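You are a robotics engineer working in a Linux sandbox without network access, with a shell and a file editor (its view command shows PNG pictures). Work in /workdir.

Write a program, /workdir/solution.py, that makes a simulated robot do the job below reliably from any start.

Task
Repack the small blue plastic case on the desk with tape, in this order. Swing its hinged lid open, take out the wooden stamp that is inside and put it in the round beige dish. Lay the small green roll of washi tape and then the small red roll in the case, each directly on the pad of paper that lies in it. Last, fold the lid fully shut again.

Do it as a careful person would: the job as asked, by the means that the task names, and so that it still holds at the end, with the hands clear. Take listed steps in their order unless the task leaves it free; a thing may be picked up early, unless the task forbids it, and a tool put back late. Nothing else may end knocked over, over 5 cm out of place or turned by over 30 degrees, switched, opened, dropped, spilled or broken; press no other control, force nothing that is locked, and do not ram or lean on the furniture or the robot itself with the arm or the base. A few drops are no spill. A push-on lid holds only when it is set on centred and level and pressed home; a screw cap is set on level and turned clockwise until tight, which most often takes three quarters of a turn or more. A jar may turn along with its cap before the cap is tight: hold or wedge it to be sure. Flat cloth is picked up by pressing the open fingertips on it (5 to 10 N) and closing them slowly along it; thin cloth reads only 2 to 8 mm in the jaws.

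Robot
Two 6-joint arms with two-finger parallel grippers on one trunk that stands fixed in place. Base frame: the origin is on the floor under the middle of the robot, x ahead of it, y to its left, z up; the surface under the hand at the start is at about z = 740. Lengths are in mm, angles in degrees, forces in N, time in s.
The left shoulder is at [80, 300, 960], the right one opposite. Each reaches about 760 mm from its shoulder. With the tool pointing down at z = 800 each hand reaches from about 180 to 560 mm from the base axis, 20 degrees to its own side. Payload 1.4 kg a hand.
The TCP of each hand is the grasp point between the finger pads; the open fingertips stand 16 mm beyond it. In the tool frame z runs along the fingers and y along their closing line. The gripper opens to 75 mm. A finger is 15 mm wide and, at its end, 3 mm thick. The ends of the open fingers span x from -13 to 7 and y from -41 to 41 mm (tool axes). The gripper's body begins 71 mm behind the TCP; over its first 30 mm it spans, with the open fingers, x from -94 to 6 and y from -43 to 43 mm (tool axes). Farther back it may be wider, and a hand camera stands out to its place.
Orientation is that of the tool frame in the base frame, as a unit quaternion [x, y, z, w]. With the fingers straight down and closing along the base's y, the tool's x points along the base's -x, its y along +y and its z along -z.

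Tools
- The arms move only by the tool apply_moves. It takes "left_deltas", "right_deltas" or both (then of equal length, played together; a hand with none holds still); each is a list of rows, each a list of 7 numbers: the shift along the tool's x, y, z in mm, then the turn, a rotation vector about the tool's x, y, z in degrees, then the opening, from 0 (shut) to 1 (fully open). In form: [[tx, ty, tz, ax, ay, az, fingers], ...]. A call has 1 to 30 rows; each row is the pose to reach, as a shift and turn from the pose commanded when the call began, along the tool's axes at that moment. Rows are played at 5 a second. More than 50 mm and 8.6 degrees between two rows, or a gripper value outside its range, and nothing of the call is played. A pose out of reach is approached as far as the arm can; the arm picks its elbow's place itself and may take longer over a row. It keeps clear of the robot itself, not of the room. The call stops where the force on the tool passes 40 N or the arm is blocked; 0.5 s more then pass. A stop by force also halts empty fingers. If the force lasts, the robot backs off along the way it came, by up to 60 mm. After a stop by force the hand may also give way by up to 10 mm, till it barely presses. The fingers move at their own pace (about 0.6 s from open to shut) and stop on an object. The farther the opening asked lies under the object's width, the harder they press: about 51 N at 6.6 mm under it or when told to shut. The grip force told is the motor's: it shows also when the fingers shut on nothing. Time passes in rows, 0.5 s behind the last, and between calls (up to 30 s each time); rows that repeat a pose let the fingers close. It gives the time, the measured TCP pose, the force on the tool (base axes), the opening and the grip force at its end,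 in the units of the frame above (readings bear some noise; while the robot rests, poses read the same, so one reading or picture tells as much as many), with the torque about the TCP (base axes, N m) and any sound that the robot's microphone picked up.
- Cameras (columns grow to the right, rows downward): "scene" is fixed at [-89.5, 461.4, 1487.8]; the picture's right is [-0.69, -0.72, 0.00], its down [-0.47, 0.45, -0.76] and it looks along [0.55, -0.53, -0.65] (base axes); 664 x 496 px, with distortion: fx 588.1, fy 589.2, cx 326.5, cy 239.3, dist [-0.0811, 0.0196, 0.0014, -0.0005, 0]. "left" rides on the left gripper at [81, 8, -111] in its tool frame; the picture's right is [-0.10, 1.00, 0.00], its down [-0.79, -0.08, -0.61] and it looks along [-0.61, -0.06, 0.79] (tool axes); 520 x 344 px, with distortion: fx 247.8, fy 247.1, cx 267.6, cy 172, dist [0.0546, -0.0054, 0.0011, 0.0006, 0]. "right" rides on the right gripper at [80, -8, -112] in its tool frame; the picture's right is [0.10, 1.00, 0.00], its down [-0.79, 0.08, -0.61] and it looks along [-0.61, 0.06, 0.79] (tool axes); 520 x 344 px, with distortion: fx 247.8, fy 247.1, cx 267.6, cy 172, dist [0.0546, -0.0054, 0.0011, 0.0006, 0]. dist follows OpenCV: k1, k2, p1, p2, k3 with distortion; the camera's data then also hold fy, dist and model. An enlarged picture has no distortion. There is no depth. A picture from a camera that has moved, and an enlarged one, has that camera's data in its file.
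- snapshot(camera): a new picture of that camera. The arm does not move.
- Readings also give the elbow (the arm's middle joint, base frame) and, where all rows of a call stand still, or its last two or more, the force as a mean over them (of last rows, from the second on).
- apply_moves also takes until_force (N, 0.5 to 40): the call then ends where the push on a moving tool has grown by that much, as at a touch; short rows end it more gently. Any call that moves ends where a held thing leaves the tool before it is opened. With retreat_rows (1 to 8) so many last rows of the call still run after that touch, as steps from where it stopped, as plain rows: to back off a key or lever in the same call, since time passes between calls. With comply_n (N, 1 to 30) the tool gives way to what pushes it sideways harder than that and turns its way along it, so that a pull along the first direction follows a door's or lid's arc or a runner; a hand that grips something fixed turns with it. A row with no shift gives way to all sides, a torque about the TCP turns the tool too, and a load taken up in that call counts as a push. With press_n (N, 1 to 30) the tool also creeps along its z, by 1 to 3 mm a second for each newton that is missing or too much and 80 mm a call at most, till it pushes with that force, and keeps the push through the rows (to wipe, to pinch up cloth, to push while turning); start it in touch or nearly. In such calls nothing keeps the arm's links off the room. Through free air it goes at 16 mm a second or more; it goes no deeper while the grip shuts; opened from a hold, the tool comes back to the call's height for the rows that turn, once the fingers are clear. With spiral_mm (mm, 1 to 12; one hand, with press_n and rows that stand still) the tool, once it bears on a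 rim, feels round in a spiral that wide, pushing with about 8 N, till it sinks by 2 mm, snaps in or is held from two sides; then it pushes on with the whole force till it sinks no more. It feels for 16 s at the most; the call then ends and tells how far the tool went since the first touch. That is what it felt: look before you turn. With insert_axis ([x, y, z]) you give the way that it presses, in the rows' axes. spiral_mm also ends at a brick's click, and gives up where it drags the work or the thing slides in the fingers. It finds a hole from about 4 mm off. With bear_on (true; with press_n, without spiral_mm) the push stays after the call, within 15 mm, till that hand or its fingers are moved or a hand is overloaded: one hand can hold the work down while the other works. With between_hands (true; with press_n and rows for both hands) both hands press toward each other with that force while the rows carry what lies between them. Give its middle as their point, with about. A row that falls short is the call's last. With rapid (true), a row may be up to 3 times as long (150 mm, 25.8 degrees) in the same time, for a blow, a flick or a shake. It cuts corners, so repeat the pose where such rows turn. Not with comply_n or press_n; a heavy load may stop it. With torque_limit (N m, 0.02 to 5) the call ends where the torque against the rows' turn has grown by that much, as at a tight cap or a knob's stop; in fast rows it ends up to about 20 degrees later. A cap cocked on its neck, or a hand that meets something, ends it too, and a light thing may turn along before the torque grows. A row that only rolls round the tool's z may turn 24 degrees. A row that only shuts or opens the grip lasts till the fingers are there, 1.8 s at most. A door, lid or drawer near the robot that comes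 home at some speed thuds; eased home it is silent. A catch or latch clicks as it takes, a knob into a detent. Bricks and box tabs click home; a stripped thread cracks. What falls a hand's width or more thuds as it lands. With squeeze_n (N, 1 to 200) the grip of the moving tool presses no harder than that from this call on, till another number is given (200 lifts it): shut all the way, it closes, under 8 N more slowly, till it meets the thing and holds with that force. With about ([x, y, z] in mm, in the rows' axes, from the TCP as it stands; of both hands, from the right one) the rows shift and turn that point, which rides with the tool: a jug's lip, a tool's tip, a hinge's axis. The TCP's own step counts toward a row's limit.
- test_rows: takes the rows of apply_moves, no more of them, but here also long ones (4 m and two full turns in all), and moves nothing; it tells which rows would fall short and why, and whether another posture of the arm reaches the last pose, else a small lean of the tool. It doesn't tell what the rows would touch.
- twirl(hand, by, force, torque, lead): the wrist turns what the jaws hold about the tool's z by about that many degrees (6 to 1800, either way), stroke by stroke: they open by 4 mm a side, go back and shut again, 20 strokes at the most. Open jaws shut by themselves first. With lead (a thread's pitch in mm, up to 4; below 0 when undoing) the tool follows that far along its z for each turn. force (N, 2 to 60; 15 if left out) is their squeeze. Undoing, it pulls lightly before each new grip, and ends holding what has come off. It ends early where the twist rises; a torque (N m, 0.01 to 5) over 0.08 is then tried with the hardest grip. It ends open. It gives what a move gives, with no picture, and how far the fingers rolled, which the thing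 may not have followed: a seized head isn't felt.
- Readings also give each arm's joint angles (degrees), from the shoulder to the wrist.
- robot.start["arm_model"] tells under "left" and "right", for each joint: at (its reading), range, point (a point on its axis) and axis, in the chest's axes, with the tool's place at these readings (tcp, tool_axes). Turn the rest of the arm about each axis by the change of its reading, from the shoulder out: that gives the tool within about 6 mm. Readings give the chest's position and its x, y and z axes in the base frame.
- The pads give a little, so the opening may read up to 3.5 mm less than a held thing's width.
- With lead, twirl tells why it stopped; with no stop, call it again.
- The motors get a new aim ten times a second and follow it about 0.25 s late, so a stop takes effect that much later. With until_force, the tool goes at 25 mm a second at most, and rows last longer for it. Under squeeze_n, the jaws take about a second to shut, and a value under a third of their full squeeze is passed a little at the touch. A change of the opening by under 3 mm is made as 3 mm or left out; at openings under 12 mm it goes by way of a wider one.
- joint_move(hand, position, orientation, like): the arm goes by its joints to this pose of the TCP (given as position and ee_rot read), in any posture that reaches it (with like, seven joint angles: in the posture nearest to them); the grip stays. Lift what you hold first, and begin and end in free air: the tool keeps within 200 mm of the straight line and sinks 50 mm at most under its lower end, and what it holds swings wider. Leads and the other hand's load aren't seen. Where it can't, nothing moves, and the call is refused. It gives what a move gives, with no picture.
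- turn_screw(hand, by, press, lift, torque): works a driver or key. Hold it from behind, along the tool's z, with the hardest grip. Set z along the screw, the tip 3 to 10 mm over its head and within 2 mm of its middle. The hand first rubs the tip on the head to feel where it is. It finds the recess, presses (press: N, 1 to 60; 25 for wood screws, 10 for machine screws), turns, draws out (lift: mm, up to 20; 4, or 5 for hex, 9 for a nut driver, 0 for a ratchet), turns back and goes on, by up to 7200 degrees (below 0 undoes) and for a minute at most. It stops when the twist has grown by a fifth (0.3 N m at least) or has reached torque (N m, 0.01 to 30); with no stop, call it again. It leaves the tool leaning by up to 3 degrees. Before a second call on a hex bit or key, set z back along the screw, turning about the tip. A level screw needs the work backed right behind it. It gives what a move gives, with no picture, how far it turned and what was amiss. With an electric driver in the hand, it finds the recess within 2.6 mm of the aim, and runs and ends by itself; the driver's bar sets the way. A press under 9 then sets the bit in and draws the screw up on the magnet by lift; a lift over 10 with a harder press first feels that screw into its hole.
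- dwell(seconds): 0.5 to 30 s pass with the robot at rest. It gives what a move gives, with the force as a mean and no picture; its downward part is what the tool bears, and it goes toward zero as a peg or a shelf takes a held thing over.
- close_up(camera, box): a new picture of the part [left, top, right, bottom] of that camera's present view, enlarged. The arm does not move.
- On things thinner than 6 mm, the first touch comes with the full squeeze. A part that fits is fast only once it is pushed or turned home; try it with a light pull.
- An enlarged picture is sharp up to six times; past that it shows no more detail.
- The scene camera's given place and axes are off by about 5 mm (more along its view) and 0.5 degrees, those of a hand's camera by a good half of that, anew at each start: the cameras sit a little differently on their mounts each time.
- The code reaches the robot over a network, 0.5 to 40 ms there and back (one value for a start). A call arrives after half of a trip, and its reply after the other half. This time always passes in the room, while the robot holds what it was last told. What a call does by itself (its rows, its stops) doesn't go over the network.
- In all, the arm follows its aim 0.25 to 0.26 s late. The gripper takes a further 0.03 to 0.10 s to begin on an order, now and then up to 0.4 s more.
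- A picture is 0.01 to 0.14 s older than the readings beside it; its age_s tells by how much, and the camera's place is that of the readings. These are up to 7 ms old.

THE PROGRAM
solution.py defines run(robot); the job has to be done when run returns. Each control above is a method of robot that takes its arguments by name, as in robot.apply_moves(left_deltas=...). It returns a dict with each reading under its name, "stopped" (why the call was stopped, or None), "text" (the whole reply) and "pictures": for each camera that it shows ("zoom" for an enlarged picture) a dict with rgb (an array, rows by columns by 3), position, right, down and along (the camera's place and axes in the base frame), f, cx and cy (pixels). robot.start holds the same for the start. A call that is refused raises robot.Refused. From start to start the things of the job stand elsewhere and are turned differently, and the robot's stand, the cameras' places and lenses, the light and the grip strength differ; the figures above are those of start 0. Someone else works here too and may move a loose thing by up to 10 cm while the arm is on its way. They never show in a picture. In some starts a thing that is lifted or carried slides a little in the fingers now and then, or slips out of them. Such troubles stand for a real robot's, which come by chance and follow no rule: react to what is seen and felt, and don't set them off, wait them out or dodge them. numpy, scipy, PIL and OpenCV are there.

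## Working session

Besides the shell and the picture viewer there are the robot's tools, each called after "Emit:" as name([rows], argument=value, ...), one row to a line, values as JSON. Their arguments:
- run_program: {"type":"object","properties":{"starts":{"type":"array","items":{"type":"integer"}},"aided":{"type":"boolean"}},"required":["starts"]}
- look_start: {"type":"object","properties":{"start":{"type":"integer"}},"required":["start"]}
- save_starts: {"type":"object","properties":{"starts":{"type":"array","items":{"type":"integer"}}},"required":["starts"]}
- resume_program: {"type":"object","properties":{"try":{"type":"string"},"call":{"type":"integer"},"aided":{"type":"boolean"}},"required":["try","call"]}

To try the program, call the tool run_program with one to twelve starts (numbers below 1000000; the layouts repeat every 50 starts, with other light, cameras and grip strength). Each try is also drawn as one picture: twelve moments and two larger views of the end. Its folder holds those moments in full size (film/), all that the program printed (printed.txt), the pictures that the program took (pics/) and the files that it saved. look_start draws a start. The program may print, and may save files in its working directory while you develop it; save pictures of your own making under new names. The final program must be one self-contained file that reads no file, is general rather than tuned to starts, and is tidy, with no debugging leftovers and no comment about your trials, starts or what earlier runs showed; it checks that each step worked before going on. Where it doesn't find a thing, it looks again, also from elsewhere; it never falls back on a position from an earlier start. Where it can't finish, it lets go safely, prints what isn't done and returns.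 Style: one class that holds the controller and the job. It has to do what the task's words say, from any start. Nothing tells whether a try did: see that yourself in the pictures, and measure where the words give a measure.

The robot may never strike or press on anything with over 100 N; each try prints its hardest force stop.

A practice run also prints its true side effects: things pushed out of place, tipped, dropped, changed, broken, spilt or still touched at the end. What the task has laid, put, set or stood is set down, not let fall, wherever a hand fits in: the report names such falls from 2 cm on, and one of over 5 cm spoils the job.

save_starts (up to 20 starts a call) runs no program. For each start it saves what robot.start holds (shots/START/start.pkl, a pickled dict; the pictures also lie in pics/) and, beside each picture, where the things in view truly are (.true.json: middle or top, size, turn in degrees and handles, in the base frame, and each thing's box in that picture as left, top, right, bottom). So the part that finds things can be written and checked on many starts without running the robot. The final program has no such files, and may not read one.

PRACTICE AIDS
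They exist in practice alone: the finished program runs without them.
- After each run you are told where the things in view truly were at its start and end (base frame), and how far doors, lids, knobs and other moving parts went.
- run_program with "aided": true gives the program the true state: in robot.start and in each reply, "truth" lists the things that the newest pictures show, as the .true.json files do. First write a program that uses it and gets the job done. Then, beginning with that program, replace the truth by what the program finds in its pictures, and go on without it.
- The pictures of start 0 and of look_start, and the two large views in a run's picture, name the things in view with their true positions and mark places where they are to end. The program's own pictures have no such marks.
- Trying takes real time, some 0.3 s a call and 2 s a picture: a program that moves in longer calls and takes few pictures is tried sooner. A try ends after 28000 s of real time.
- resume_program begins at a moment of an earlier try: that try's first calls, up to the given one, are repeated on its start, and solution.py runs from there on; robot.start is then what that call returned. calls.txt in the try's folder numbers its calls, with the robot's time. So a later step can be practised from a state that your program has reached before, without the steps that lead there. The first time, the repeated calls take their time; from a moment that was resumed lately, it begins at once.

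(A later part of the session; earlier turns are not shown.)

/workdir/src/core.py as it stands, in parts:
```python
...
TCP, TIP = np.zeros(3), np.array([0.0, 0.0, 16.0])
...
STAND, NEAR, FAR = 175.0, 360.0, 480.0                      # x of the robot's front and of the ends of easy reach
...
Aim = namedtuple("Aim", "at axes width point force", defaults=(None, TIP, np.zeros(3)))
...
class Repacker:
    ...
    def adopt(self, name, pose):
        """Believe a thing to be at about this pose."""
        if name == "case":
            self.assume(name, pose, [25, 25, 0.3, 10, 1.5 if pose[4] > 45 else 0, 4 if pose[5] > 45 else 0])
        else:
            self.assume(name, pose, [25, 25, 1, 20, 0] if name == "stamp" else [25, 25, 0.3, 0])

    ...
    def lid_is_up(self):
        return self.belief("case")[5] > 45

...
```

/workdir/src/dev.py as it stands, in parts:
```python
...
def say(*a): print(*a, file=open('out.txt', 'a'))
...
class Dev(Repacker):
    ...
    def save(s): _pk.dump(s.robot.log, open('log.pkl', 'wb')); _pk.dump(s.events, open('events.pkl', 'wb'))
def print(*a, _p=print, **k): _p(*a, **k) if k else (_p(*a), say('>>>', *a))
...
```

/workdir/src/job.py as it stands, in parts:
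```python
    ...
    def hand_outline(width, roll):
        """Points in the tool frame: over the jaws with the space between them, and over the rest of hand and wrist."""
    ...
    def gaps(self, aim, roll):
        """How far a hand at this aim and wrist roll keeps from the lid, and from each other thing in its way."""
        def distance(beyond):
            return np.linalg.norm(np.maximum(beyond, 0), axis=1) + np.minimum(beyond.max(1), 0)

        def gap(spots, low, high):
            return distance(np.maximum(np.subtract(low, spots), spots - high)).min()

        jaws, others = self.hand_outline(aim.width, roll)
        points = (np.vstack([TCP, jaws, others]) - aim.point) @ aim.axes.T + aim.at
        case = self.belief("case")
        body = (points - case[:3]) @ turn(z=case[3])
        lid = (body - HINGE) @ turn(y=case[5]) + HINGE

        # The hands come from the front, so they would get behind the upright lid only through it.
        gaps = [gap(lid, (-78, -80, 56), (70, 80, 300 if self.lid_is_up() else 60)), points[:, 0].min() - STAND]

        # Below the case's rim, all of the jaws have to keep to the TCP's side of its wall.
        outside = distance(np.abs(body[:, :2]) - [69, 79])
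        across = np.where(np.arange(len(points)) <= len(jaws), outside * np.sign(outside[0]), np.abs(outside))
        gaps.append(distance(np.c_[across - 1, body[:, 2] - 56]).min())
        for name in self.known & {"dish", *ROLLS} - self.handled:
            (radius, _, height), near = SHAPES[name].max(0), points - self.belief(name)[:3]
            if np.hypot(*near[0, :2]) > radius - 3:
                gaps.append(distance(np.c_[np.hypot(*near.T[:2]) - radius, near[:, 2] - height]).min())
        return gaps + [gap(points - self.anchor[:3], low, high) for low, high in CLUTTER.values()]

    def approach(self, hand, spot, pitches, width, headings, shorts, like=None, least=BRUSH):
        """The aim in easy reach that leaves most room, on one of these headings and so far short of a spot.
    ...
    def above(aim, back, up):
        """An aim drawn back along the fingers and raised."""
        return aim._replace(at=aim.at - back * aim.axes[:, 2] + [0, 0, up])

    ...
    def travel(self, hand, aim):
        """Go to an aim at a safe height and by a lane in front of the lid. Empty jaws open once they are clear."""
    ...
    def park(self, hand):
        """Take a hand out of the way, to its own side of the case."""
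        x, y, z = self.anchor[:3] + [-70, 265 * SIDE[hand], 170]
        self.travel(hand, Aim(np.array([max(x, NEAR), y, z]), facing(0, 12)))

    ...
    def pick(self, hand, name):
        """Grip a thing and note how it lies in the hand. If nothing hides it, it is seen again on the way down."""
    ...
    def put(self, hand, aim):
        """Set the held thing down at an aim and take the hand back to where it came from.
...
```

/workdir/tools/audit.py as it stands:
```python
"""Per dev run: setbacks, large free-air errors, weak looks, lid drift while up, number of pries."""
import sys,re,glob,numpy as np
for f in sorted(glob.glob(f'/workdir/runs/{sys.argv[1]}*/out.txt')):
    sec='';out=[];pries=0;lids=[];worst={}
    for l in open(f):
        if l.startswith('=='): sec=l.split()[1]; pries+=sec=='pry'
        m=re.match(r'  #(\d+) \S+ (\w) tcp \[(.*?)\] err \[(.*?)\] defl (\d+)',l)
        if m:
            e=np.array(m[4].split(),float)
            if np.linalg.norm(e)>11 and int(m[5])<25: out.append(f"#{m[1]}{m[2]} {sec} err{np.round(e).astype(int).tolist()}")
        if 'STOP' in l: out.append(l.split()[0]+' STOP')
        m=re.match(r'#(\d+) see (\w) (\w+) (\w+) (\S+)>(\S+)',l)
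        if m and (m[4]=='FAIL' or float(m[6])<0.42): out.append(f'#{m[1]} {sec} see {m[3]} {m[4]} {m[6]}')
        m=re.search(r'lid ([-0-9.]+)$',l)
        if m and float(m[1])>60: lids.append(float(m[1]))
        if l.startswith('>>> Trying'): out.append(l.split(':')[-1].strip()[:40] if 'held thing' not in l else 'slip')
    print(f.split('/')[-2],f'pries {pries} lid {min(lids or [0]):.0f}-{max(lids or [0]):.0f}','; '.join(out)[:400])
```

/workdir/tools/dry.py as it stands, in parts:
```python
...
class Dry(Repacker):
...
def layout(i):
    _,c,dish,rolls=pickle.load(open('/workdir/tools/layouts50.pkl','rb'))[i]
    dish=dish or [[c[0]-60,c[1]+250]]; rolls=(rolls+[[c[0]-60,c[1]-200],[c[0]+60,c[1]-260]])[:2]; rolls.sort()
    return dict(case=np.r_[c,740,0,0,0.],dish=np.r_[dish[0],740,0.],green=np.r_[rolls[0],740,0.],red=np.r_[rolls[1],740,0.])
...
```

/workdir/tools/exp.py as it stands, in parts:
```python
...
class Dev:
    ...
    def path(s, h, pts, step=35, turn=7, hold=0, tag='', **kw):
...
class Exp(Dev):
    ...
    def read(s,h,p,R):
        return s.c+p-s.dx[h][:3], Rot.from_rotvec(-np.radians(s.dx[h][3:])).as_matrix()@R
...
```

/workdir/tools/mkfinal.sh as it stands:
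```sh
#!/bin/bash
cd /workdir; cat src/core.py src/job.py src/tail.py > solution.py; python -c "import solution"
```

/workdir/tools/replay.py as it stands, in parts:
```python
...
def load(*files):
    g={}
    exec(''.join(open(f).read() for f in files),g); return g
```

```bash
cd /workdir && cat > src/faults5.py <<'EOF'

SPOTS = {460: {20: (104, -109), -30: (120, -88), 70: (98, -95)}, 410: {20: (130, -70)}}
class Faulty(Dev):
    used = False
    def open_lid(s):
        if not s.used:
            s.used = True
            x, y = s.anchor[:2]
            spot = s.anchor[:3] + [*SPOTS[int(round((x - 10) / 50) * 50 + 10)][int(round((y - 20) / 50) * 50 + 20)], 0]
            say('INJECT move green to', spot)
            s.park('left'); s.pick('right', 'green')
            aim = s.approach('right', spot + [0, 0, 18], [s.held.pitch], 62, np.arange(-90, 101, 10), [5])
            aim = aim._replace(at=spot - aim.axes @ s.held.foot)
            s.travel('right', s.above(aim, 15, 55)); s.put('right', aim); s.park('right')
            s.handled.discard('green'); s.known.discard('green')
        super().open_lid()
def run(robot):
    d = Faulty(robot)
    try: d.run()
    except Exception: say(_tb.format_exc()[-700:])
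    finally: d.save()
EOF
cat src/core.py src/job.py src/dev.py src/faults5.py > solution.py
```

```text
(no output)
```

Emit:
run_program(starts=[210,216,212,215], aided=true)

```text
start 210: the program ran to its end; ended at 137 s after 83 calls; force stops 0; side effects: none; picture: runs/073_start210/film.png
truly, at the start (base frame, mm): autumn leaves project case lid middle [459.0, 20.0, 798.0], turned to -0.0 degrees (shut 0.0, open 170.0); rubber stamp middle [460.0, 20.0, 771.0], turned -180.0 degrees; sorting dish middle [425.0, 198.0, 758.0], turned -2.0 degrees; washi tape middle [474.0, -142.0, 747.0], turned 107.0 degrees; paper pad middle [460.0, 20.0, 750.0], turned -90.0 degrees; washi tape middle [509.0, -316.0, 747.0], turned 71.0 degrees; class card middle [400.0, -380.0, 741.0], turned -180.0 degrees; sequin packet middle [536.0, 435.0, 875.0], turned 179.0 degrees; sequin packet middle [532.0, 437.0, 846.0], turned 180.0 degrees; sequin packet middle [536.0, 436.0, 817.0], turned 178.0 degrees; basket middle [535.0, 440.0, 802.0], turned -90.0 degrees; sequin packet middle [531.0, 443.0, 788.0], turned -179.0 degrees; sequin packet middle [532.0, 439.0, 759.0], turned -178.0 degrees; stapler arm middle [635.0, 289.0, 781.0], turned to -0.0 degrees (shut 0.0, open 9.0); stapler middle [635.0, 290.0, 756.0], turned -100.0 degrees; coloured pencil middle [648.0, 164.0, 910.0], turned -176.0 degrees
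truly, at the end (base frame, mm): autumn leaves project case lid middle [461.0, 22.0, 798.0], turned to -0.0 degrees (shut 0.0, open 170.0); rubber stamp middle [462.0, 22.0, 771.0], turned -179.0 degrees; sorting dish middle [425.0, 198.0, 758.0], turned -2.0 degrees; washi tape middle [472.0, -139.0, 747.0], turned 103.0 degrees; paper pad middle [462.0, 22.0, 750.0], turned -89.0 degrees; washi tape middle [509.0, -316.0, 747.0], turned 71.0 degrees; class card middle [400.0, -380.0, 741.0], turned -180.0 degrees; basket middle [535.0, 440.0, 802.0], turned -90.0 degrees; stapler arm middle [635.0, 289.0, 781.0], turned to -0.0 degrees (shut 0.0, open 9.0); coloured pencil middle [648.0, 164.0, 910.0], turned -176.0 degrees; gel pen middle [655.0, -159.0, 979.0], turned -31.0 degrees; coloured pencil middle [646.0, 148.0, 910.0], turned -117.0 degrees; gel pen middle [667.0, -190.0, 1006.0], turned -177.0 degrees; gel pen middle [670.0, -268.0, 1006.0], turned 180.0 degrees; coloured pencil middle [662.0, 170.0, 910.0], turned 124.0 degrees; gel pen middle [670.0, -300.0, 1006.0], turned 180.0 degrees
truly, parts that move: autumn leaves project case lid turns from 0 (shut) to 170 (open) degrees: -0 at the start, -0 to -0 on the way, -0 at the end; stapler arm turns from 0 (shut) to 9 (open) degrees: -0 at the start, -0 to -0 on the way, -0 at the end
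Trying to open the lid: something is in the way of setting down
Trying to open the lid: the lid's catch has taken again
Trying to open the lid: the lid's catch has taken again
Trying to open the lid: the lid's catch has taken again
Trying to open the lid: the lid's catch has taken again
Trying to open the lid: the lid's catch has taken again
Trying to open the lid: the lid's catch has taken again
Trying to open the lid: the lid's catch has taken again
Not done: open the lid; put the stamp in the dish; lay the green roll in the case; lay the red roll in the case; shut the lid

start 216: the program ran to its end; ended at 139 s after 82 calls; force stops 0; side effects: none; picture: runs/073_start216/film.png
truly, at the start (base frame, mm): autumn leaves project case lid middle [459.0, -30.0, 798.0], turned to -0.0 degrees (shut 0.0, open 170.0); rubber stamp middle [460.0, -30.0, 771.0], turned -180.0 degrees; sorting dish middle [476.0, 162.0, 758.0], turned 40.0 degrees; washi tape middle [412.0, -244.0, 747.0], turned 83.0 degrees; paper pad middle [460.0, -30.0, 750.0], turned -90.0 degrees; washi tape middle [445.0, -324.0, 747.0], turned -167.0 degrees; sequin packet middle [536.0, 385.0, 875.0], turned 179.0 degrees; sequin packet middle [532.0, 387.0, 846.0], turned 180.0 degrees; sequin packet middle [536.0, 386.0, 817.0], turned 178.0 degrees; sequin packet middle [531.0, 393.0, 788.0], turned -179.0 degrees; basket middle [535.0, 390.0, 802.0], turned -90.0 degrees; class card middle [400.0, -430.0, 741.0], turned -180.0 degrees; sequin packet middle [532.0, 389.0, 759.0], turned -178.0 degrees; stapler arm middle [635.0, 239.0, 781.0], turned to -0.0 degrees (shut 0.0, open 9.0); stapler middle [635.0, 240.0, 756.0], turned -100.0 degrees; gel pen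 middle [655.0, -209.0, 979.0], turned -31.0 degrees
truly, at the end (base frame, mm): autumn leaves project case lid middle [459.0, -30.0, 798.0], turned to -0.0 degrees (shut 0.0, open 170.0); rubber stamp middle [460.0, -30.0, 771.0], turned 180.0 degrees; sorting dish middle [476.0, 162.0, 758.0], turned 40.0 degrees; washi tape middle [409.0, -244.0, 747.0], turned 83.0 degrees; paper pad middle [460.0, -30.0, 750.0], turned -90.0 degrees; washi tape middle [445.0, -324.0, 747.0], turned -167.0 degrees; sequin packet middle [536.0, 385.0, 875.0], turned 179.0 degrees; sequin packet middle [532.0, 387.0, 846.0], turned 180.0 degrees; class card middle [400.0, -430.0, 741.0], turned -180.0 degrees; sequin packet middle [536.0, 386.0, 817.0], turned 178.0 degrees; basket middle [535.0, 390.0, 802.0], turned -90.0 degrees; sequin packet middle [531.0, 393.0, 788.0], turned -179.0 degrees; sequin packet middle [532.0, 389.0, 759.0], turned -178.0 degrees; coloured pencil middle [648.0, 114.0, 910.0], turned -176.0 degrees; stapler arm middle [635.0, 239.0, 781.0], turned to -0.0 degrees (shut 0.0, open 9.0); gel pen middle [655.0, -209.0, 979.0], turned -32.0 degrees
truly, parts that move: autumn leaves project case lid turns from 0 (shut) to 170 (open) degrees: -0 at the start, -0 to -0 on the way, -0 at the end; stapler arm turns from 0 (shut) to 9 (open) degrees: -0 at the start, -0 to -0 on the way, -0 at the end
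Trying to open the lid: something is in the way of setting down
Trying to open the lid: the lid's catch has taken again
Trying to open the lid: the lid's catch has taken again
Trying to open the lid: the lid's catch has taken again
Trying to open the lid: the lid's catch has taken again
Trying to open the lid: the lid's catch has taken again
Trying to open the lid: the lid's catch has taken again
Trying to open the lid: the lid's catch has taken again
Not done: open the lid; put the stamp in the dish; lay the green roll in the case; lay the red roll in the case; shut the lid

start 212: the program ran to its end; ended at 141 s after 83 calls; force stops 0; side effects: none; picture: runs/073_start212/film.png
truly, at the start (base frame, mm): autumn leaves project case lid middle [459.0, 70.0, 798.0], turned to -0.0 degrees (shut 0.0, open 170.0); rubber stamp middle [460.0, 70.0, 771.0], turned -180.0 degrees; sorting dish middle [510.0, 279.0, 758.0], turned 161.0 degrees; washi tape middle [440.0, -172.0, 747.0], turned -99.0 degrees; paper pad middle [460.0, 70.0, 750.0], turned -90.0 degrees; washi tape middle [522.0, -296.0, 747.0], turned -87.0 degrees; class card middle [400.0, -330.0, 741.0], turned -180.0 degrees; sequin packet middle [536.0, 485.0, 875.0], turned 179.0 degrees; sequin packet middle [532.0, 487.0, 846.0], turned 180.0 degrees; sequin packet middle [536.0, 486.0, 817.0], turned 178.0 degrees; basket middle [535.0, 490.0, 802.0], turned -90.0 degrees; sequin packet middle [531.0, 493.0, 788.0], turned -179.0 degrees; stapler arm middle [635.0, 339.0, 781.0], turned to -0.0 degrees (shut 0.0, open 9.0); sequin packet middle [532.0, 489.0, 759.0], turned -178.0 degrees; coloured pencil middle [648.0, 214.0, 910.0], turned -176.0 degrees; coloured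 pencil middle [646.0, 198.0, 910.0], turned -117.0 degrees
truly, at the end (base frame, mm): autumn leaves project case lid middle [459.0, 70.0, 798.0], turned to -0.0 degrees (shut 0.0, open 170.0); rubber stamp middle [461.0, 70.0, 771.0], turned -180.0 degrees; sorting dish middle [510.0, 279.0, 758.0], turned 161.0 degrees; washi tape middle [437.0, -172.0, 747.0], turned -91.0 degrees; paper pad middle [461.0, 70.0, 750.0], turned -90.0 degrees; washi tape middle [522.0, -296.0, 747.0], turned -87.0 degrees; sequin packet middle [536.0, 485.0, 875.0], turned 179.0 degrees; class card middle [400.0, -330.0, 741.0], turned -180.0 degrees; sequin packet middle [532.0, 487.0, 846.0], turned 180.0 degrees; sequin packet middle [536.0, 486.0, 817.0], turned 178.0 degrees; basket middle [535.0, 490.0, 802.0], turned -90.0 degrees; sequin packet middle [531.0, 493.0, 788.0], turned -179.0 degrees; sequin packet middle [532.0, 489.0, 759.0], turned -178.0 degrees; gel pen middle [655.0, -109.0, 979.0], turned -31.0 degrees; gel pen middle [670.0, -218.0, 1006.0], turned 180.0 degrees; gel pen middle [667.0, -140.0, 1006.0], turned -177.0 degrees
truly, parts that move: autumn leaves project case lid turns from 0 (shut) to 170 (open) degrees: -0 at the start, -0 to -0 on the way, -0 at the end; stapler arm turns from 0 (shut) to 9 (open) degrees: -0 at the start, -0 to -0 on the way, -0 at the end
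Trying to open the lid: something is in the way of setting down
Trying to open the lid: the lid's catch has taken again
Trying to open the lid: the lid's catch has taken again
Trying to open the lid: the lid's catch has taken again
Trying to open the lid: the lid's catch has taken again
Trying to open the lid: the lid's catch has taken again
Trying to open the lid: the lid's catch has taken again
Trying to open the lid: the lid's catch has taken again
Not done: open the lid; put the stamp in the dish; lay the green roll in the case; lay the red roll in the case; shut the lid

start 215: the program ran to its end; ended at 151 s after 94 calls; force stops 1, the hardest at 40 N; side effects: none; picture: runs/073_start215/film.png
truly, at the start (base frame, mm): autumn leaves project case lid middle [409.0, 20.0, 798.0], turned to -0.0 degrees (shut 0.0, open 170.0); rubber stamp middle [410.0, 20.0, 771.0], turned -180.0 degrees; sorting dish middle [418.0, 209.0, 758.0], turned -1.0 degrees; washi tape middle [298.0, -228.0, 747.0], turned 104.0 degrees; paper pad middle [410.0, 20.0, 750.0], turned -90.0 degrees; washi tape middle [431.0, -190.0, 747.0], turned 169.0 degrees; sequin packet middle [486.0, 435.0, 875.0], turned 179.0 degrees; sequin packet middle [482.0, 437.0, 846.0], turned 180.0 degrees; class card middle [350.0, -380.0, 741.0], turned -180.0 degrees; sequin packet middle [486.0, 436.0, 817.0], turned 178.0 degrees; basket middle [485.0, 440.0, 802.0], turned -90.0 degrees; sequin packet middle [481.0, 443.0, 788.0], turned -179.0 degrees; sequin packet middle [482.0, 439.0, 759.0], turned -178.0 degrees; stapler arm middle [585.0, 289.0, 781.0], turned to -0.0 degrees (shut 0.0, open 9.0); stapler middle [585.0, 290.0, 756.0], turned -100.0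 degrees; coloured pencil middle [598.0, 164.0, 910.0], turned -176.0 degrees
truly, at the end (base frame, mm): autumn leaves project case lid middle [412.0, 21.0, 798.0], turned to -0.0 degrees (shut 0.0, open 170.0); rubber stamp middle [413.0, 21.0, 771.0], turned -179.0 degrees; sorting dish middle [418.0, 209.0, 758.0], turned -1.0 degrees; washi tape middle [298.0, -224.0, 747.0], turned 94.0 degrees; paper pad middle [413.0, 21.0, 750.0], turned -89.0 degrees; washi tape middle [431.0, -190.0, 747.0], turned 169.0 degrees; sequin packet middle [486.0, 435.0, 875.0], turned 179.0 degrees; sequin packet middle [482.0, 437.0, 846.0], turned 180.0 degrees; sequin packet middle [486.0, 436.0, 817.0], turned 178.0 degrees; class card middle [350.0, -380.0, 741.0], turned -180.0 degrees; basket middle [485.0, 440.0, 802.0], turned -90.0 degrees; sequin packet middle [481.0, 443.0, 788.0], turned -179.0 degrees; sequin packet middle [482.0, 439.0, 759.0], turned -178.0 degrees; coloured pencil middle [598.0, 164.0, 910.0], turned -176.0 degrees; gel pen middle [616.0, -190.0, 1006.0], turned -177.0 degrees; gel pen middle [620.0, -268.0, 1006.0], turned -180.0 degrees
truly, parts that move: autumn leaves project case lid turns from 0 (shut) to 170 (open) degrees: -0 at the start, -0 to -0 on the way, -0 at the end; stapler arm turns from 0 (shut) to 9 (open) degrees: -0 at the start, -0 to -0 on the way, -0 at the end
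Trying to open the lid: something is in the way of setting down
Trying to open the lid: the lid's catch has taken again
Trying to open the lid: the lid's catch has taken again
Trying to open the lid: the lid's catch has taken again
Trying to open the lid: the lid's catch has taken again
Trying to open the lid: the lid's catch has taken again
Trying to open the lid: the lid's catch has taken again
Trying to open the lid: the lid's catch has taken again
Not done: open the lid; put the stamp in the dish; lay the green roll in the case; lay the red roll in the case; shut the lid
```

```bash
cd /workdir && for s in 210 216 212 215; do echo "--- $s"; grep -A30 "INJECT" runs/073_start$s/out.txt | grep -A9 "== put" | head -10 | cut -c1-200; done; ls runs/073_start210/film | head -20
```

```text
--- 210
== put right
  #32 44.5 r tcp [554.9 -80.9 783.3] err [-3.8  0.5  5.2] defl 9 F [-8.2, -4.2, 5.7] w 46.7 15.8
  #33 45.4 r tcp [556.  -79.9 783.1] err [-2.7  1.5  5.1] defl 13 F [-8.2, -3.8, 7.8] w 46.7 16.3
  #34 46.3 r tcp [556.2 -79.3 783.6] err [-2.4  2.1  5.6] defl 20 F [-3.9, -1.7, 8.5] w 46.7 16.1
  #35 47.6 r tcp [556.4 -79.  783.7] err [-2.3  2.4 13.7] defl 25 F [-6.8, -2.9, 10.0] w 46.7 16.3
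>>> Trying to open the lid: something is in the way of setting down
== back_off
  #36 48.8 l tcp [380.4 292.4 924.5] err [-3.7  0.2 -0.9] defl 2 F [-0.3, 0.5, -1.0] w 75.0 0.1
  #37 50.9 r tcp [556.4 -81.5 835.5] err [-0.1 -2.6 -4.5] defl 12 F [-0.7, 0.6, -2.4] w 46.7 16.0
  #38 55.2 r tcp [ 385.  -239.6  923.6] err [-0.7 -1.4 -2. ] defl 2 F [-3.9, -0.4, -0.4] w 46.7 16.0
--- 216
== put right
  #32 46.0 r tcp [ 586.3 -116.2  778.1] err [-0.5 -0.8 -0.1] defl 4 F [-1.1, 0.4, 1.0] w 46.1 16.0
  #33 47.5 r tcp [ 588.  -115.4  772.9] err [ 1.2 -0.   2.7] defl 7 F [-0.7, 0.3, 1.9] w 46.1 14.8
  #34 48.9 r tcp [ 590.9 -114.2  770.2] err [4.1 1.2 6. ] defl 11 F [-1.0, -0.2, 3.0] w 46.1 15.4
>>> Trying to open the lid: something is in the way of setting down
== back_off
  #35 50.0 l tcp [394.5 239.8 925. ] err [-1.   1.1 -0. ] defl 3 F [1.9, 1.1, -0.5] w 75.1 0.0
  #36 52.3 r tcp [ 584.8 -116.   826.5] err [ -6.2  -1.8 -13.5] defl 21 F [-0.6, 0.1, -4.8] w 46.1 15.4
  #37 57.1 r tcp [ 395.4 -291.9  925. ] err [-1.4 -0.  -0.6] defl 2 F [-4.4, 0.5, -2.2] w 46.1 15.9
== raise_lid left
--- 212
== put right
  #32 46.2 r tcp [550.5 -33.1 781.5] err [-2.3 -0.4  3.1] defl 8 F [-4.9, -2.4, 2.3] w 44.0 14.2
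  #33 47.1 r tcp [551.2 -31.5 781.8] err [-1.6  1.2  3.4] defl 13 F [1.0, 1.4, 3.6] w 44.0 14.5
  #34 48.1 r tcp [551.3 -31.4 780.9] err [-1.5  1.4  2.5] defl 14 F [-0.8, 1.7, 5.8] w 44.0 14.1
  #35 49.4 r tcp [551.4 -31.  781. ] err [-1.4  1.8 10.7] defl 21 F [-0.3, 0.8, 6.9] w 44.0 14.5
>>> Trying to open the lid: something is in the way of setting down
== back_off
  #36 50.6 l tcp [381.7 330.  926.2] err [-0.6  1.  -0. ] defl 2 F [2.1, 0.8, -0.1] w 75.0 0.1
  #37 52.7 r tcp [551.6 -33.  833.7] err [ 0.1 -2.  -6.3] defl 13 F [1.5, 0.9, -2.2] w 44.0 14.3
  #38 57.1 r tcp [ 383.7 -203.   925.8] err [-0.2  0.2  0.1] defl 2 F [-4.2, -0.4, -1.9] w 44.0 14.3
--- 215
== put right
  #43 55.6 r tcp [530.7 -42.6 785.5] err [-2.9  2.7  7.9] defl 11 F [-4.8, -3.1, 4.5] w 46.4 16.6
  #44 56.5 r tcp [531.2 -42.2 785.4] err [-2.4  3.1  7.7] defl 20 F [-3.4, -0.9, 8.4] w 46.4 16.6
  #45 57.5 r tcp [530.9 -42.2 785.2] err [-2.7  3.1  7.6] defl 25 F [-2.3, 0.8, 11.2] w 46.4 16.9
  #46 58.8 r tcp [531.1 -42.  785.4] err [-2.5  3.4 15.8] defl 30 F [-3.7, -0.9, 13.6] w 46.4 16.7
>>> Trying to open the lid: something is in the way of setting down
== back_off
  #47 59.9 l tcp [353.2 290.3 925.3] err [-2.   0.4  0.1] defl 2 F [4.7, 0.3, 0.5] w 75.1 0.0
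  #48 62.0 r tcp [526.2 -47.8 826.9] err [ -5.1  -5.8 -13.1] defl 21 F [-0.1, 0.0, -3.5] w 46.4 16.0
  #49 66.8 r tcp [ 358.  -240.5  925.5] err [ 1.3 -0.1 -0.2] defl 4 F [3.8, 1.4, 0.7] w 44.4 13.0
00_0s.png
01_1s.png
02_1s.png
03_18s.png
04_31s.png
05_43s.png
06_63s.png
07_80s.png
08_96s.png
09_112s.png
10_126s.png
11_137s.png
```

View /workdir/runs/073_start210/film.png

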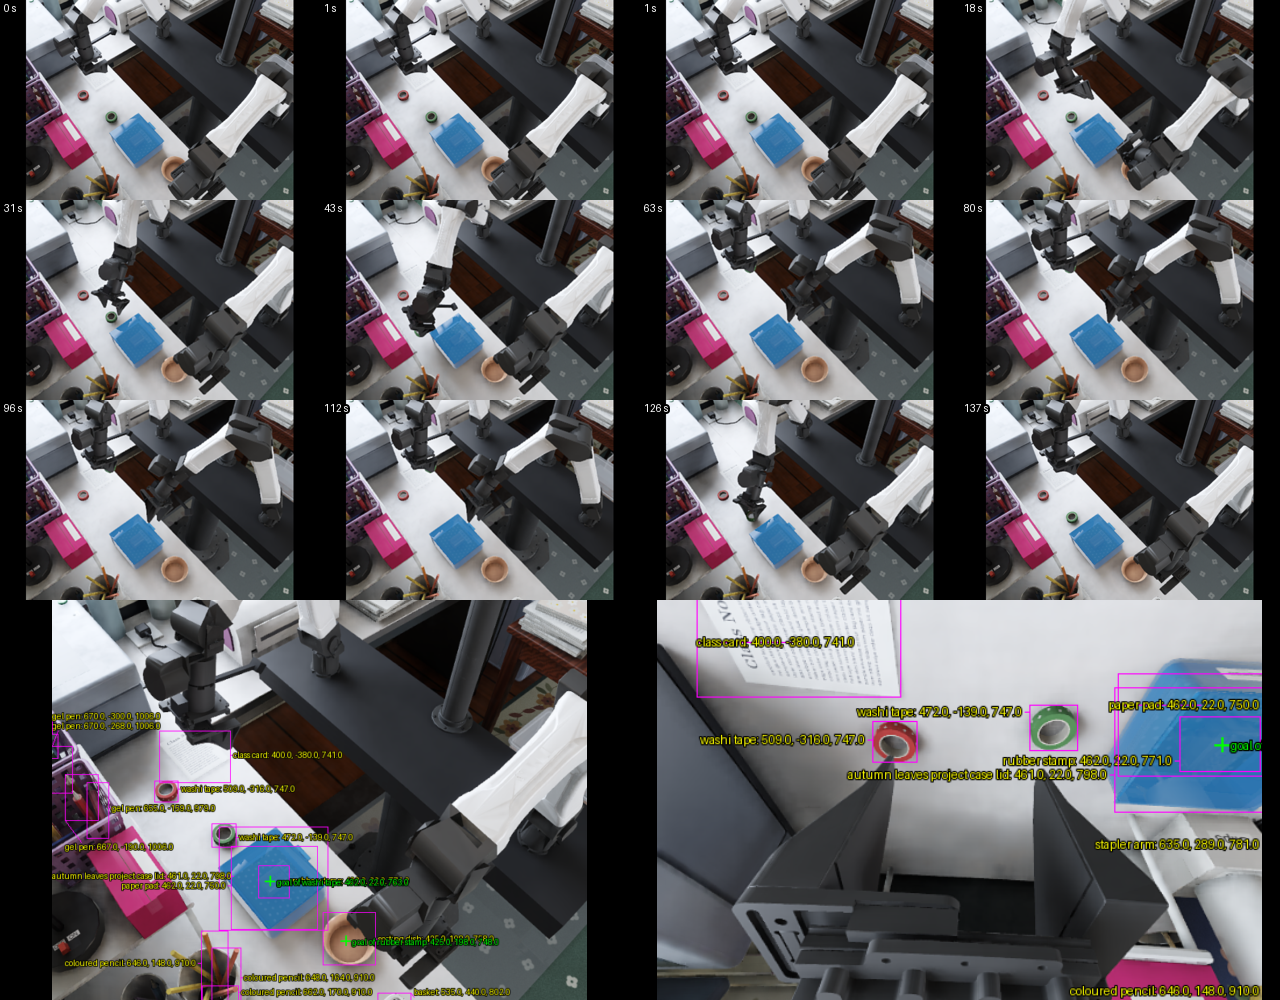

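```bash
cd /workdir && cat > /tmp/chk.py <<'EOF'
import sys,pickle; sys.path.insert(0,'/workdir/tools')
from dry import *
from scipy.spatial.transform import Rotation
for st,call,tcp in ((210,35,[556.4,-79,783.7]),(216,34,[590.9,-114.2,770.2]),(212,35,[551.4,-31,781]),(215,46,[531.1,-42,785.4])):
    log=pickle.load(open(f'/workdir/runs/073_start{st}/log.pkl','rb')); rep=log[call][2]
    ax=Rotation.from_quat(rep['right_ee_rot']).as_matrix(); T=layout(st%50)
    d=Dry(st%50,T); d.anchor=T['case'].copy(); d.adopt('case',T['case'])
    aim=Aim(np.array(tcp),ax,46,TCP); roll=rep['right_joint angles'][6]
    print(st,'rel',aim.at-T['case'][:3],'heading',np.degrees(np.arctan2(ax[1,2],ax[0,2])).round(),'pitch',np.degrees(np.arccos(-ax[2,2])).round(),'gaps',np.array(d.gaps(aim,roll)))
    P=np.vstack(d.hand_outline(46,roll))@ax.T+aim.at-T['case'][:3]
    k=np.argsort(-P[:,0])[:1]; print('   foremost',P[k], 'truth tcp?',[t for t in rep.get('truth',[]) if 'shelf' in t['name']])
EOF
python /tmp/chk.py
```

```text
210 rel [ 96. -99.  44.] heading -10.0 pitch 42.0 gaps [ -1. 214.  -1.  21. 217.  48. 330. 367. 463.]
   foremost [[131. -49. 144.]] truth tcp? []
216 rel [131. -84.  30.] heading 8.0 pitch 41.0 gaps [ -1. 249.  -1. -14. 232.  17. 325. 380. 476.]
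   foremost [[ 166. -130.  132.]] truth tcp? []
212 rel [  91. -101.   41.] heading -4.0 pitch 43.0 gaps [ -2. 209.  -1.  31. 212.  57. 335. 361. 457.]
   foremost [[121. -54. 145.]] truth tcp? []
215 rel [121. -62.  45.] heading -1.0 pitch 44.0 gaps [ -2. 191.   2.   9. 255.   7. 299. 408. 504.]
   foremost [[143.  -6. 146.]] truth tcp? []
```

View /workdir/runs/073_start210/film/05_43s.png

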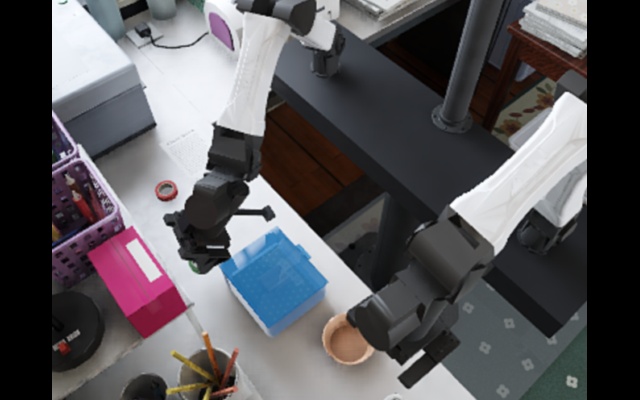

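```bash
cd /workdir && python - <<'EOF'
p='src/job.py'; s=open(p).read()
def rep(a,b):
    global s
    assert s.count(a)==1,(s.count(a),a)
    s=s.replace(a,b)
rep('''        # The hands come from the front, so they would get behind the upright lid only through it.
        gaps = [gap(lid, (-78, -80, 56), (70, 80, 300 if self.lid_is_up() else 60)), points[:, 0].min() - STAND]
''','''        # The hands come from the front and from above, so the lid also bars all that is behind or under it.
        under, over = (56, 300) if self.lid_is_up() else (-99, 60)
        gaps = [gap(lid, (-78, -80, under), (70, 80, over)), points[:, 0].min() - STAND]
''')
open(p,'w').write(s)
EOF
time python /tmp/rooms.py
```

```text
98 red [510.  20.] [ 139. -136.] up [ 1. -2. 40.] down [19. 21.  0.]
118 green [460.  70.] [  69. -167.] up [ 15.   8. -10.] down [ 13.   9. -10.]
152 red [410.  20.] [ 132. -112.] up [-11 -11   0] down [ 3.  3. 10.]
173 red [410.  20.] [  94. -138.] up [12. 15. 40.] down [10. 11. 30.]
253 red [460.  20.] [ 111. -145.] up [ 4. 11. 30.] down [16. 14. 20.]
291 red [460.  20.] [126. -84.] up [-11 -11   0] down [-2. -1. 10.]
331 green [460. -30.] [  18. -112.] up [12. 18. 90.] down [18. 18. 90.]
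388 red [510. -30.] [ 124. -134.] up [ 7.  6. 50.] down [16. 10. 30.]
417 green [460. -30.] [ 100. -160.] up [13. 14.  0.] down [21. 22. 10.]
443 green [460.  20.] [ 113. -116.] up [-4. -8. 50.] down [ 1.  1. 30.]
452 red [410.  20.] [ 109. -149.] up [ 8. 12. 30.] down [11. 12. 10.]
469 red [510.  20.] [ 151. -143.] up [-2.  5. 20.] down [30. 14.  0.]
491 red [460.  20.] [107. -94.] up [-8. -8. 60.] down [-7. -6. 10.]
545 green [410.  20.] [  87. -142.] up [10. 15. 40.] down [13. 14. 20.]
552 red [410.  20.] [104. -93.] up [-8. -6. 60.] down [-6. -6. 60.]
591 red [460.  20.] [141. -66.] up [-11 -11   0] down [-1. -9. 20.]
594 red [410. -30.] [  95. -151.] up [14. 12. 40.] down [21. 23. 20.]
598 red [510.  20.] [132. -82.] up [-11 -11   0] down [ 1.  4. 20.]
643 green [460.  20.] [ 100. -137.] up [ 8. 12. 40.] down [ 9. 11. 20.]
656 red [510. -30.] [ 136. -108.] up [-11 -11   0] down [ 7. 11. 10.]
669 red [510.  20.] [ 153. -124.] up [-11 -11   0] down [14. 12.  0.]
675 red [460.  20.] [ 143. -160.] up [13. 10.  0.] down [27. 10.  0.]
real	0m59.822s
user	0m59.008s
sys	0m0.629s
```

```bash
cd /workdir && sed -i 's/^SPOTS = .*/SPOTS = {460: {20: (106, -114), -30: (122, -84), 70: (124, -112)}, 410: {20: (126, -80)}}/' src/faults5.py && cat src/core.py src/job.py src/dev.py src/faults5.py > solution.py
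```

```text
(no output)
```

Emit:
run_program(starts=[210,216,212,215], aided=true)

```text
start 210: the program ran to its end; ended at 450 s after 215 calls; force stops 0; side effects: none; picture: runs/074_start210/film.png
truly, at the start (base frame, mm): autumn leaves project case lid middle [459.0, 20.0, 798.0], turned to -0.0 degrees (shut 0.0, open 170.0); rubber stamp middle [460.0, 20.0, 771.0], turned -180.0 degrees; sorting dish middle [425.0, 198.0, 758.0], turned -2.0 degrees; washi tape middle [474.0, -142.0, 747.0], turned 107.0 degrees; paper pad middle [460.0, 20.0, 750.0], turned -90.0 degrees; washi tape middle [509.0, -316.0, 747.0], turned 71.0 degrees; class card middle [400.0, -380.0, 741.0], turned -180.0 degrees; sequin packet middle [536.0, 435.0, 875.0], turned 179.0 degrees; sequin packet middle [532.0, 437.0, 846.0], turned 180.0 degrees; sequin packet middle [536.0, 436.0, 817.0], turned 178.0 degrees; basket middle [535.0, 440.0, 802.0], turned -90.0 degrees; sequin packet middle [531.0, 443.0, 788.0], turned -179.0 degrees; sequin packet middle [532.0, 439.0, 759.0], turned -178.0 degrees; stapler arm middle [635.0, 289.0, 781.0], turned to -0.0 degrees (shut 0.0, open 9.0); stapler middle [635.0, 290.0, 756.0], turned -100.0 degrees; coloured pencil middle [648.0, 164.0, 910.0], turned -176.0 degrees
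truly, at the end (base frame, mm): autumn leaves project case lid middle [454.0, 24.0, 798.0], turned to -0.0 degrees (shut 0.0, open 170.0); rubber stamp middle [425.0, 199.0, 760.0], turned 169.0 degrees; sorting dish middle [426.0, 198.0, 758.0], turned -2.0 degrees; washi tape middle [439.0, 46.0, 763.0], turned 95.0 degrees; paper pad middle [465.0, 22.0, 750.0], turned -92.0 degrees; washi tape middle [480.0, 1.0, 763.0], turned 55.0 degrees; class card middle [400.0, -380.0, 741.0], turned -180.0 degrees; basket middle [535.0, 440.0, 802.0], turned -90.0 degrees; stapler arm middle [635.0, 289.0, 781.0], turned to -0.0 degrees (shut 0.0, open 9.0); coloured pencil middle [648.0, 164.0, 910.0], turned -176.0 degrees; coloured pencil middle [646.0, 148.0, 910.0], turned -117.0 degrees; gel pen middle [655.0, -159.0, 979.0], turned -31.0 degrees; coloured pencil middle [662.0, 170.0, 910.0], turned 124.0 degrees; gel pen middle [667.0, -190.0, 1006.0], turned -177.0 degrees; stapler middle [635.0, 290.0, 756.0], turned -100.0 degrees; gel pen middle [670.0, -268.0, 1006.0], turned 180.0 degrees
truly, parts that move: autumn leaves project case lid turns from 0 (shut) to 170 (open) degrees: -0 at the start, -0 to 107.1 on the way, -0 at the end; stapler arm turns from 0 (shut) to 9 (open) degrees: -0 at the start, -0 to -0 on the way, -0 at the end
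The case is repacked and shut.

start 216: the program ran to its end; ended at 346 s after 172 calls; force stops 0; side effects: none; picture: runs/074_start216/film.png
truly, at the start (base frame, mm): autumn leaves project case lid middle [459.0, -30.0, 798.0], turned to -0.0 degrees (shut 0.0, open 170.0); rubber stamp middle [460.0, -30.0, 771.0], turned -180.0 degrees; sorting dish middle [476.0, 162.0, 758.0], turned 40.0 degrees; washi tape middle [412.0, -244.0, 747.0], turned 83.0 degrees; paper pad middle [460.0, -30.0, 750.0], turned -90.0 degrees; washi tape middle [445.0, -324.0, 747.0], turned -167.0 degrees; sequin packet middle [536.0, 385.0, 875.0], turned 179.0 degrees; sequin packet middle [532.0, 387.0, 846.0], turned 180.0 degrees; sequin packet middle [536.0, 386.0, 817.0], turned 178.0 degrees; sequin packet middle [531.0, 393.0, 788.0], turned -179.0 degrees; basket middle [535.0, 390.0, 802.0], turned -90.0 degrees; class card middle [400.0, -430.0, 741.0], turned -180.0 degrees; sequin packet middle [532.0, 389.0, 759.0], turned -178.0 degrees; stapler arm middle [635.0, 239.0, 781.0], turned to -0.0 degrees (shut 0.0, open 9.0); stapler middle [635.0, 240.0, 756.0], turned -100.0 degrees; gel pen middle [655.0, -209.0, 979.0], turned -31.0 degrees
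truly, at the end (base frame, mm): autumn leaves project case lid middle [451.0, -32.0, 798.0], turned to -0.0 degrees (shut 0.0, open 170.0); rubber stamp middle [476.0, 166.0, 760.0], turned 161.0 degrees; sorting dish middle [478.0, 162.0, 758.0], turned 41.0 degrees; washi tape middle [437.0, -10.0, 763.0], turned 94.0 degrees; paper pad middle [461.0, -32.0, 750.0], turned -88.0 degrees; washi tape middle [475.0, -54.0, 763.0], turned -173.0 degrees; sequin packet middle [536.0, 385.0, 875.0], turned 179.0 degrees; sequin packet middle [532.0, 387.0, 846.0], turned 180.0 degrees; class card middle [401.0, -428.0, 741.0], turned -180.0 degrees; sequin packet middle [536.0, 386.0, 817.0], turned 178.0 degrees; basket middle [535.0, 390.0, 802.0], turned -90.0 degrees; sequin packet middle [531.0, 393.0, 788.0], turned -179.0 degrees; sequin packet middle [532.0, 389.0, 759.0], turned -178.0 degrees; coloured pencil middle [648.0, 114.0, 910.0], turned -176.0 degrees; stapler arm middle [635.0, 239.0, 781.0], turned to -0.0 degrees (shut 0.0, open 9.0); gel pen middle [655.0, -209.0, 979.0], turned -31.0 degrees
truly, parts that move: autumn leaves project case lid turns from 0 (shut) to 170 (open) degrees: -0 at the start, -0 to 106.4 on the way, -0 at the end; stapler arm turns from 0 (shut) to 9 (open) degrees: -0 at the start, -0 to -0 on the way, -0 at the end
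Trying to open the lid: the green roll is no longer where it was
The case is repacked and shut.

start 212: the program ran to its end; ended at 456 s after 210 calls; force stops 0; side effects: none; picture: runs/074_start212/film.png
truly, at the start (base frame, mm): autumn leaves project case lid middle [459.0, 70.0, 798.0], turned to -0.0 degrees (shut 0.0, open 170.0); rubber stamp middle [460.0, 70.0, 771.0], turned -180.0 degrees; sorting dish middle [510.0, 279.0, 758.0], turned 161.0 degrees; washi tape middle [440.0, -172.0, 747.0], turned -99.0 degrees; paper pad middle [460.0, 70.0, 750.0], turned -90.0 degrees; washi tape middle [522.0, -296.0, 747.0], turned -87.0 degrees; class card middle [400.0, -330.0, 741.0], turned -180.0 degrees; sequin packet middle [536.0, 485.0, 875.0], turned 179.0 degrees; sequin packet middle [532.0, 487.0, 846.0], turned 180.0 degrees; sequin packet middle [536.0, 486.0, 817.0], turned 178.0 degrees; basket middle [535.0, 490.0, 802.0], turned -90.0 degrees; sequin packet middle [531.0, 493.0, 788.0], turned -179.0 degrees; stapler arm middle [635.0, 339.0, 781.0], turned to -0.0 degrees (shut 0.0, open 9.0); sequin packet middle [532.0, 489.0, 759.0], turned -178.0 degrees; coloured pencil middle [648.0, 214.0, 910.0], turned -176.0 degrees; coloured pencil middle [646.0, 198.0, 910.0], turned -117.0 degrees
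truly, at the end (base frame, mm): autumn leaves project case lid middle [458.0, 68.0, 798.0], turned to -0.0 degrees (shut 0.0, open 170.0); rubber stamp middle [512.0, 282.0, 760.0], turned -178.0 degrees; sorting dish middle [510.0, 279.0, 758.0], turned 161.0 degrees; washi tape middle [447.0, 95.0, 763.0], turned -95.0 degrees; paper pad middle [470.0, 68.0, 750.0], turned -91.0 degrees; washi tape middle [486.0, 46.0, 763.0], turned -88.0 degrees; sequin packet middle [536.0, 485.0, 875.0], turned 179.0 degrees; class card middle [400.0, -330.0, 741.0], turned -180.0 degrees; sequin packet middle [532.0, 487.0, 846.0], turned 180.0 degrees; sequin packet middle [536.0, 486.0, 817.0], turned 178.0 degrees; basket middle [535.0, 490.0, 802.0], turned -90.0 degrees; sequin packet middle [531.0, 493.0, 788.0], turned -179.0 degrees; sequin packet middle [532.0, 489.0, 759.0], turned -178.0 degrees; gel pen middle [655.0, -109.0, 979.0], turned -31.0 degrees; gel pen middle [670.0, -218.0, 1006.0], turned 180.0 degrees; coloured pencil middle [648.0, 214.0, 910.0], turned -176.0 degrees
truly, parts that move: autumn leaves project case lid turns from 0 (shut) to 170 (open) degrees: -0 at the start, -0 to 108 on the way, -0 at the end; stapler arm turns from 0 (shut) to 9 (open) degrees: -0 at the start, -0 to -0 on the way, -0 at the end
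The case is repacked and shut.

start 215: the program ran to its end; ended at 460 s after 221 calls; force stops 0; side effects: none; picture: runs/074_start215/film.png
truly, at the start (base frame, mm): autumn leaves project case lid middle [409.0, 20.0, 798.0], turned to -0.0 degrees (shut 0.0, open 170.0); rubber stamp middle [410.0, 20.0, 771.0], turned -180.0 degrees; sorting dish middle [418.0, 209.0, 758.0], turned -1.0 degrees; washi tape middle [298.0, -228.0, 747.0], turned 104.0 degrees; paper pad middle [410.0, 20.0, 750.0], turned -90.0 degrees; washi tape middle [431.0, -190.0, 747.0], turned 169.0 degrees; sequin packet middle [486.0, 435.0, 875.0], turned 179.0 degrees; sequin packet middle [482.0, 437.0, 846.0], turned 180.0 degrees; class card middle [350.0, -380.0, 741.0], turned -180.0 degrees; sequin packet middle [486.0, 436.0, 817.0], turned 178.0 degrees; basket middle [485.0, 440.0, 802.0], turned -90.0 degrees; sequin packet middle [481.0, 443.0, 788.0], turned -179.0 degrees; sequin packet middle [482.0, 439.0, 759.0], turned -178.0 degrees; stapler arm middle [585.0, 289.0, 781.0], turned to -0.0 degrees (shut 0.0, open 9.0); stapler middle [585.0, 290.0, 756.0], turned -100.0 degrees; coloured pencil middle [598.0, 164.0, 910.0], turned -176.0 degrees
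truly, at the end (base frame, mm): autumn leaves project case lid middle [403.0, 20.0, 798.0], turned to -0.0 degrees (shut 0.0, open 170.0); rubber stamp middle [417.0, 213.0, 760.0], turned 171.0 degrees; sorting dish middle [419.0, 211.0, 758.0], turned -1.0 degrees; washi tape middle [394.0, 43.0, 763.0], turned 29.0 degrees; paper pad middle [413.0, 18.0, 750.0], turned -92.0 degrees; washi tape middle [425.0, -4.0, 763.0], turned 139.0 degrees; sequin packet middle [486.0, 435.0, 875.0], turned 179.0 degrees; sequin packet middle [482.0, 437.0, 846.0], turned 180.0 degrees; sequin packet middle [486.0, 436.0, 817.0], turned 178.0 degrees; class card middle [350.0, -380.0, 741.0], turned -180.0 degrees; basket middle [485.0, 440.0, 802.0], turned -90.0 degrees; sequin packet middle [481.0, 443.0, 788.0], turned -179.0 degrees; sequin packet middle [482.0, 439.0, 759.0], turned -178.0 degrees; coloured pencil middle [598.0, 164.0, 910.0], turned -176.0 degrees; stapler arm middle [585.0, 289.0, 781.0], turned to -0.0 degrees (shut 0.0, open 9.0); gel pen middle [605.0, -159.0, 979.0], turned -32.0 degrees
truly, parts that move: autumn leaves project case lid turns from 0 (shut) to 170 (open) degrees: -0 at the start, -0 to 107.2 on the way, -0 at the end; stapler arm turns from 0 (shut) to 9 (open) degrees: -0 at the start, -0 to -0 on the way, -0 at the end
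The case is repacked and shut.
```

```bash
cd /workdir && python tools/audit.py 074; mkdir -p keep/src_074 && cp src/*.py keep/src_074/ && tools/mkfinal.sh && awk 'length>120' solution.py | wc -l && python -m pyflakes solution.py 2>&1 | head; wc -l solution.py
```

```text
074_start210 pries 1 lid 90-91 #183 sight see case ok 0.21
074_start212 pries 1 lid 90-92 #177 sight see case ok 0.16
074_start215 pries 1 lid 89-92 #26 sight see green FAIL 0.00; #59l stand_case err[-13, 1, 6]; #191 sight see case ok 0.16
074_start216 pries 1 lid 90-90 the green roll is no longer where it was; #141 sight see case ok 0.20
0
python3.13: No module named pyflakes
1415 solution.py
```

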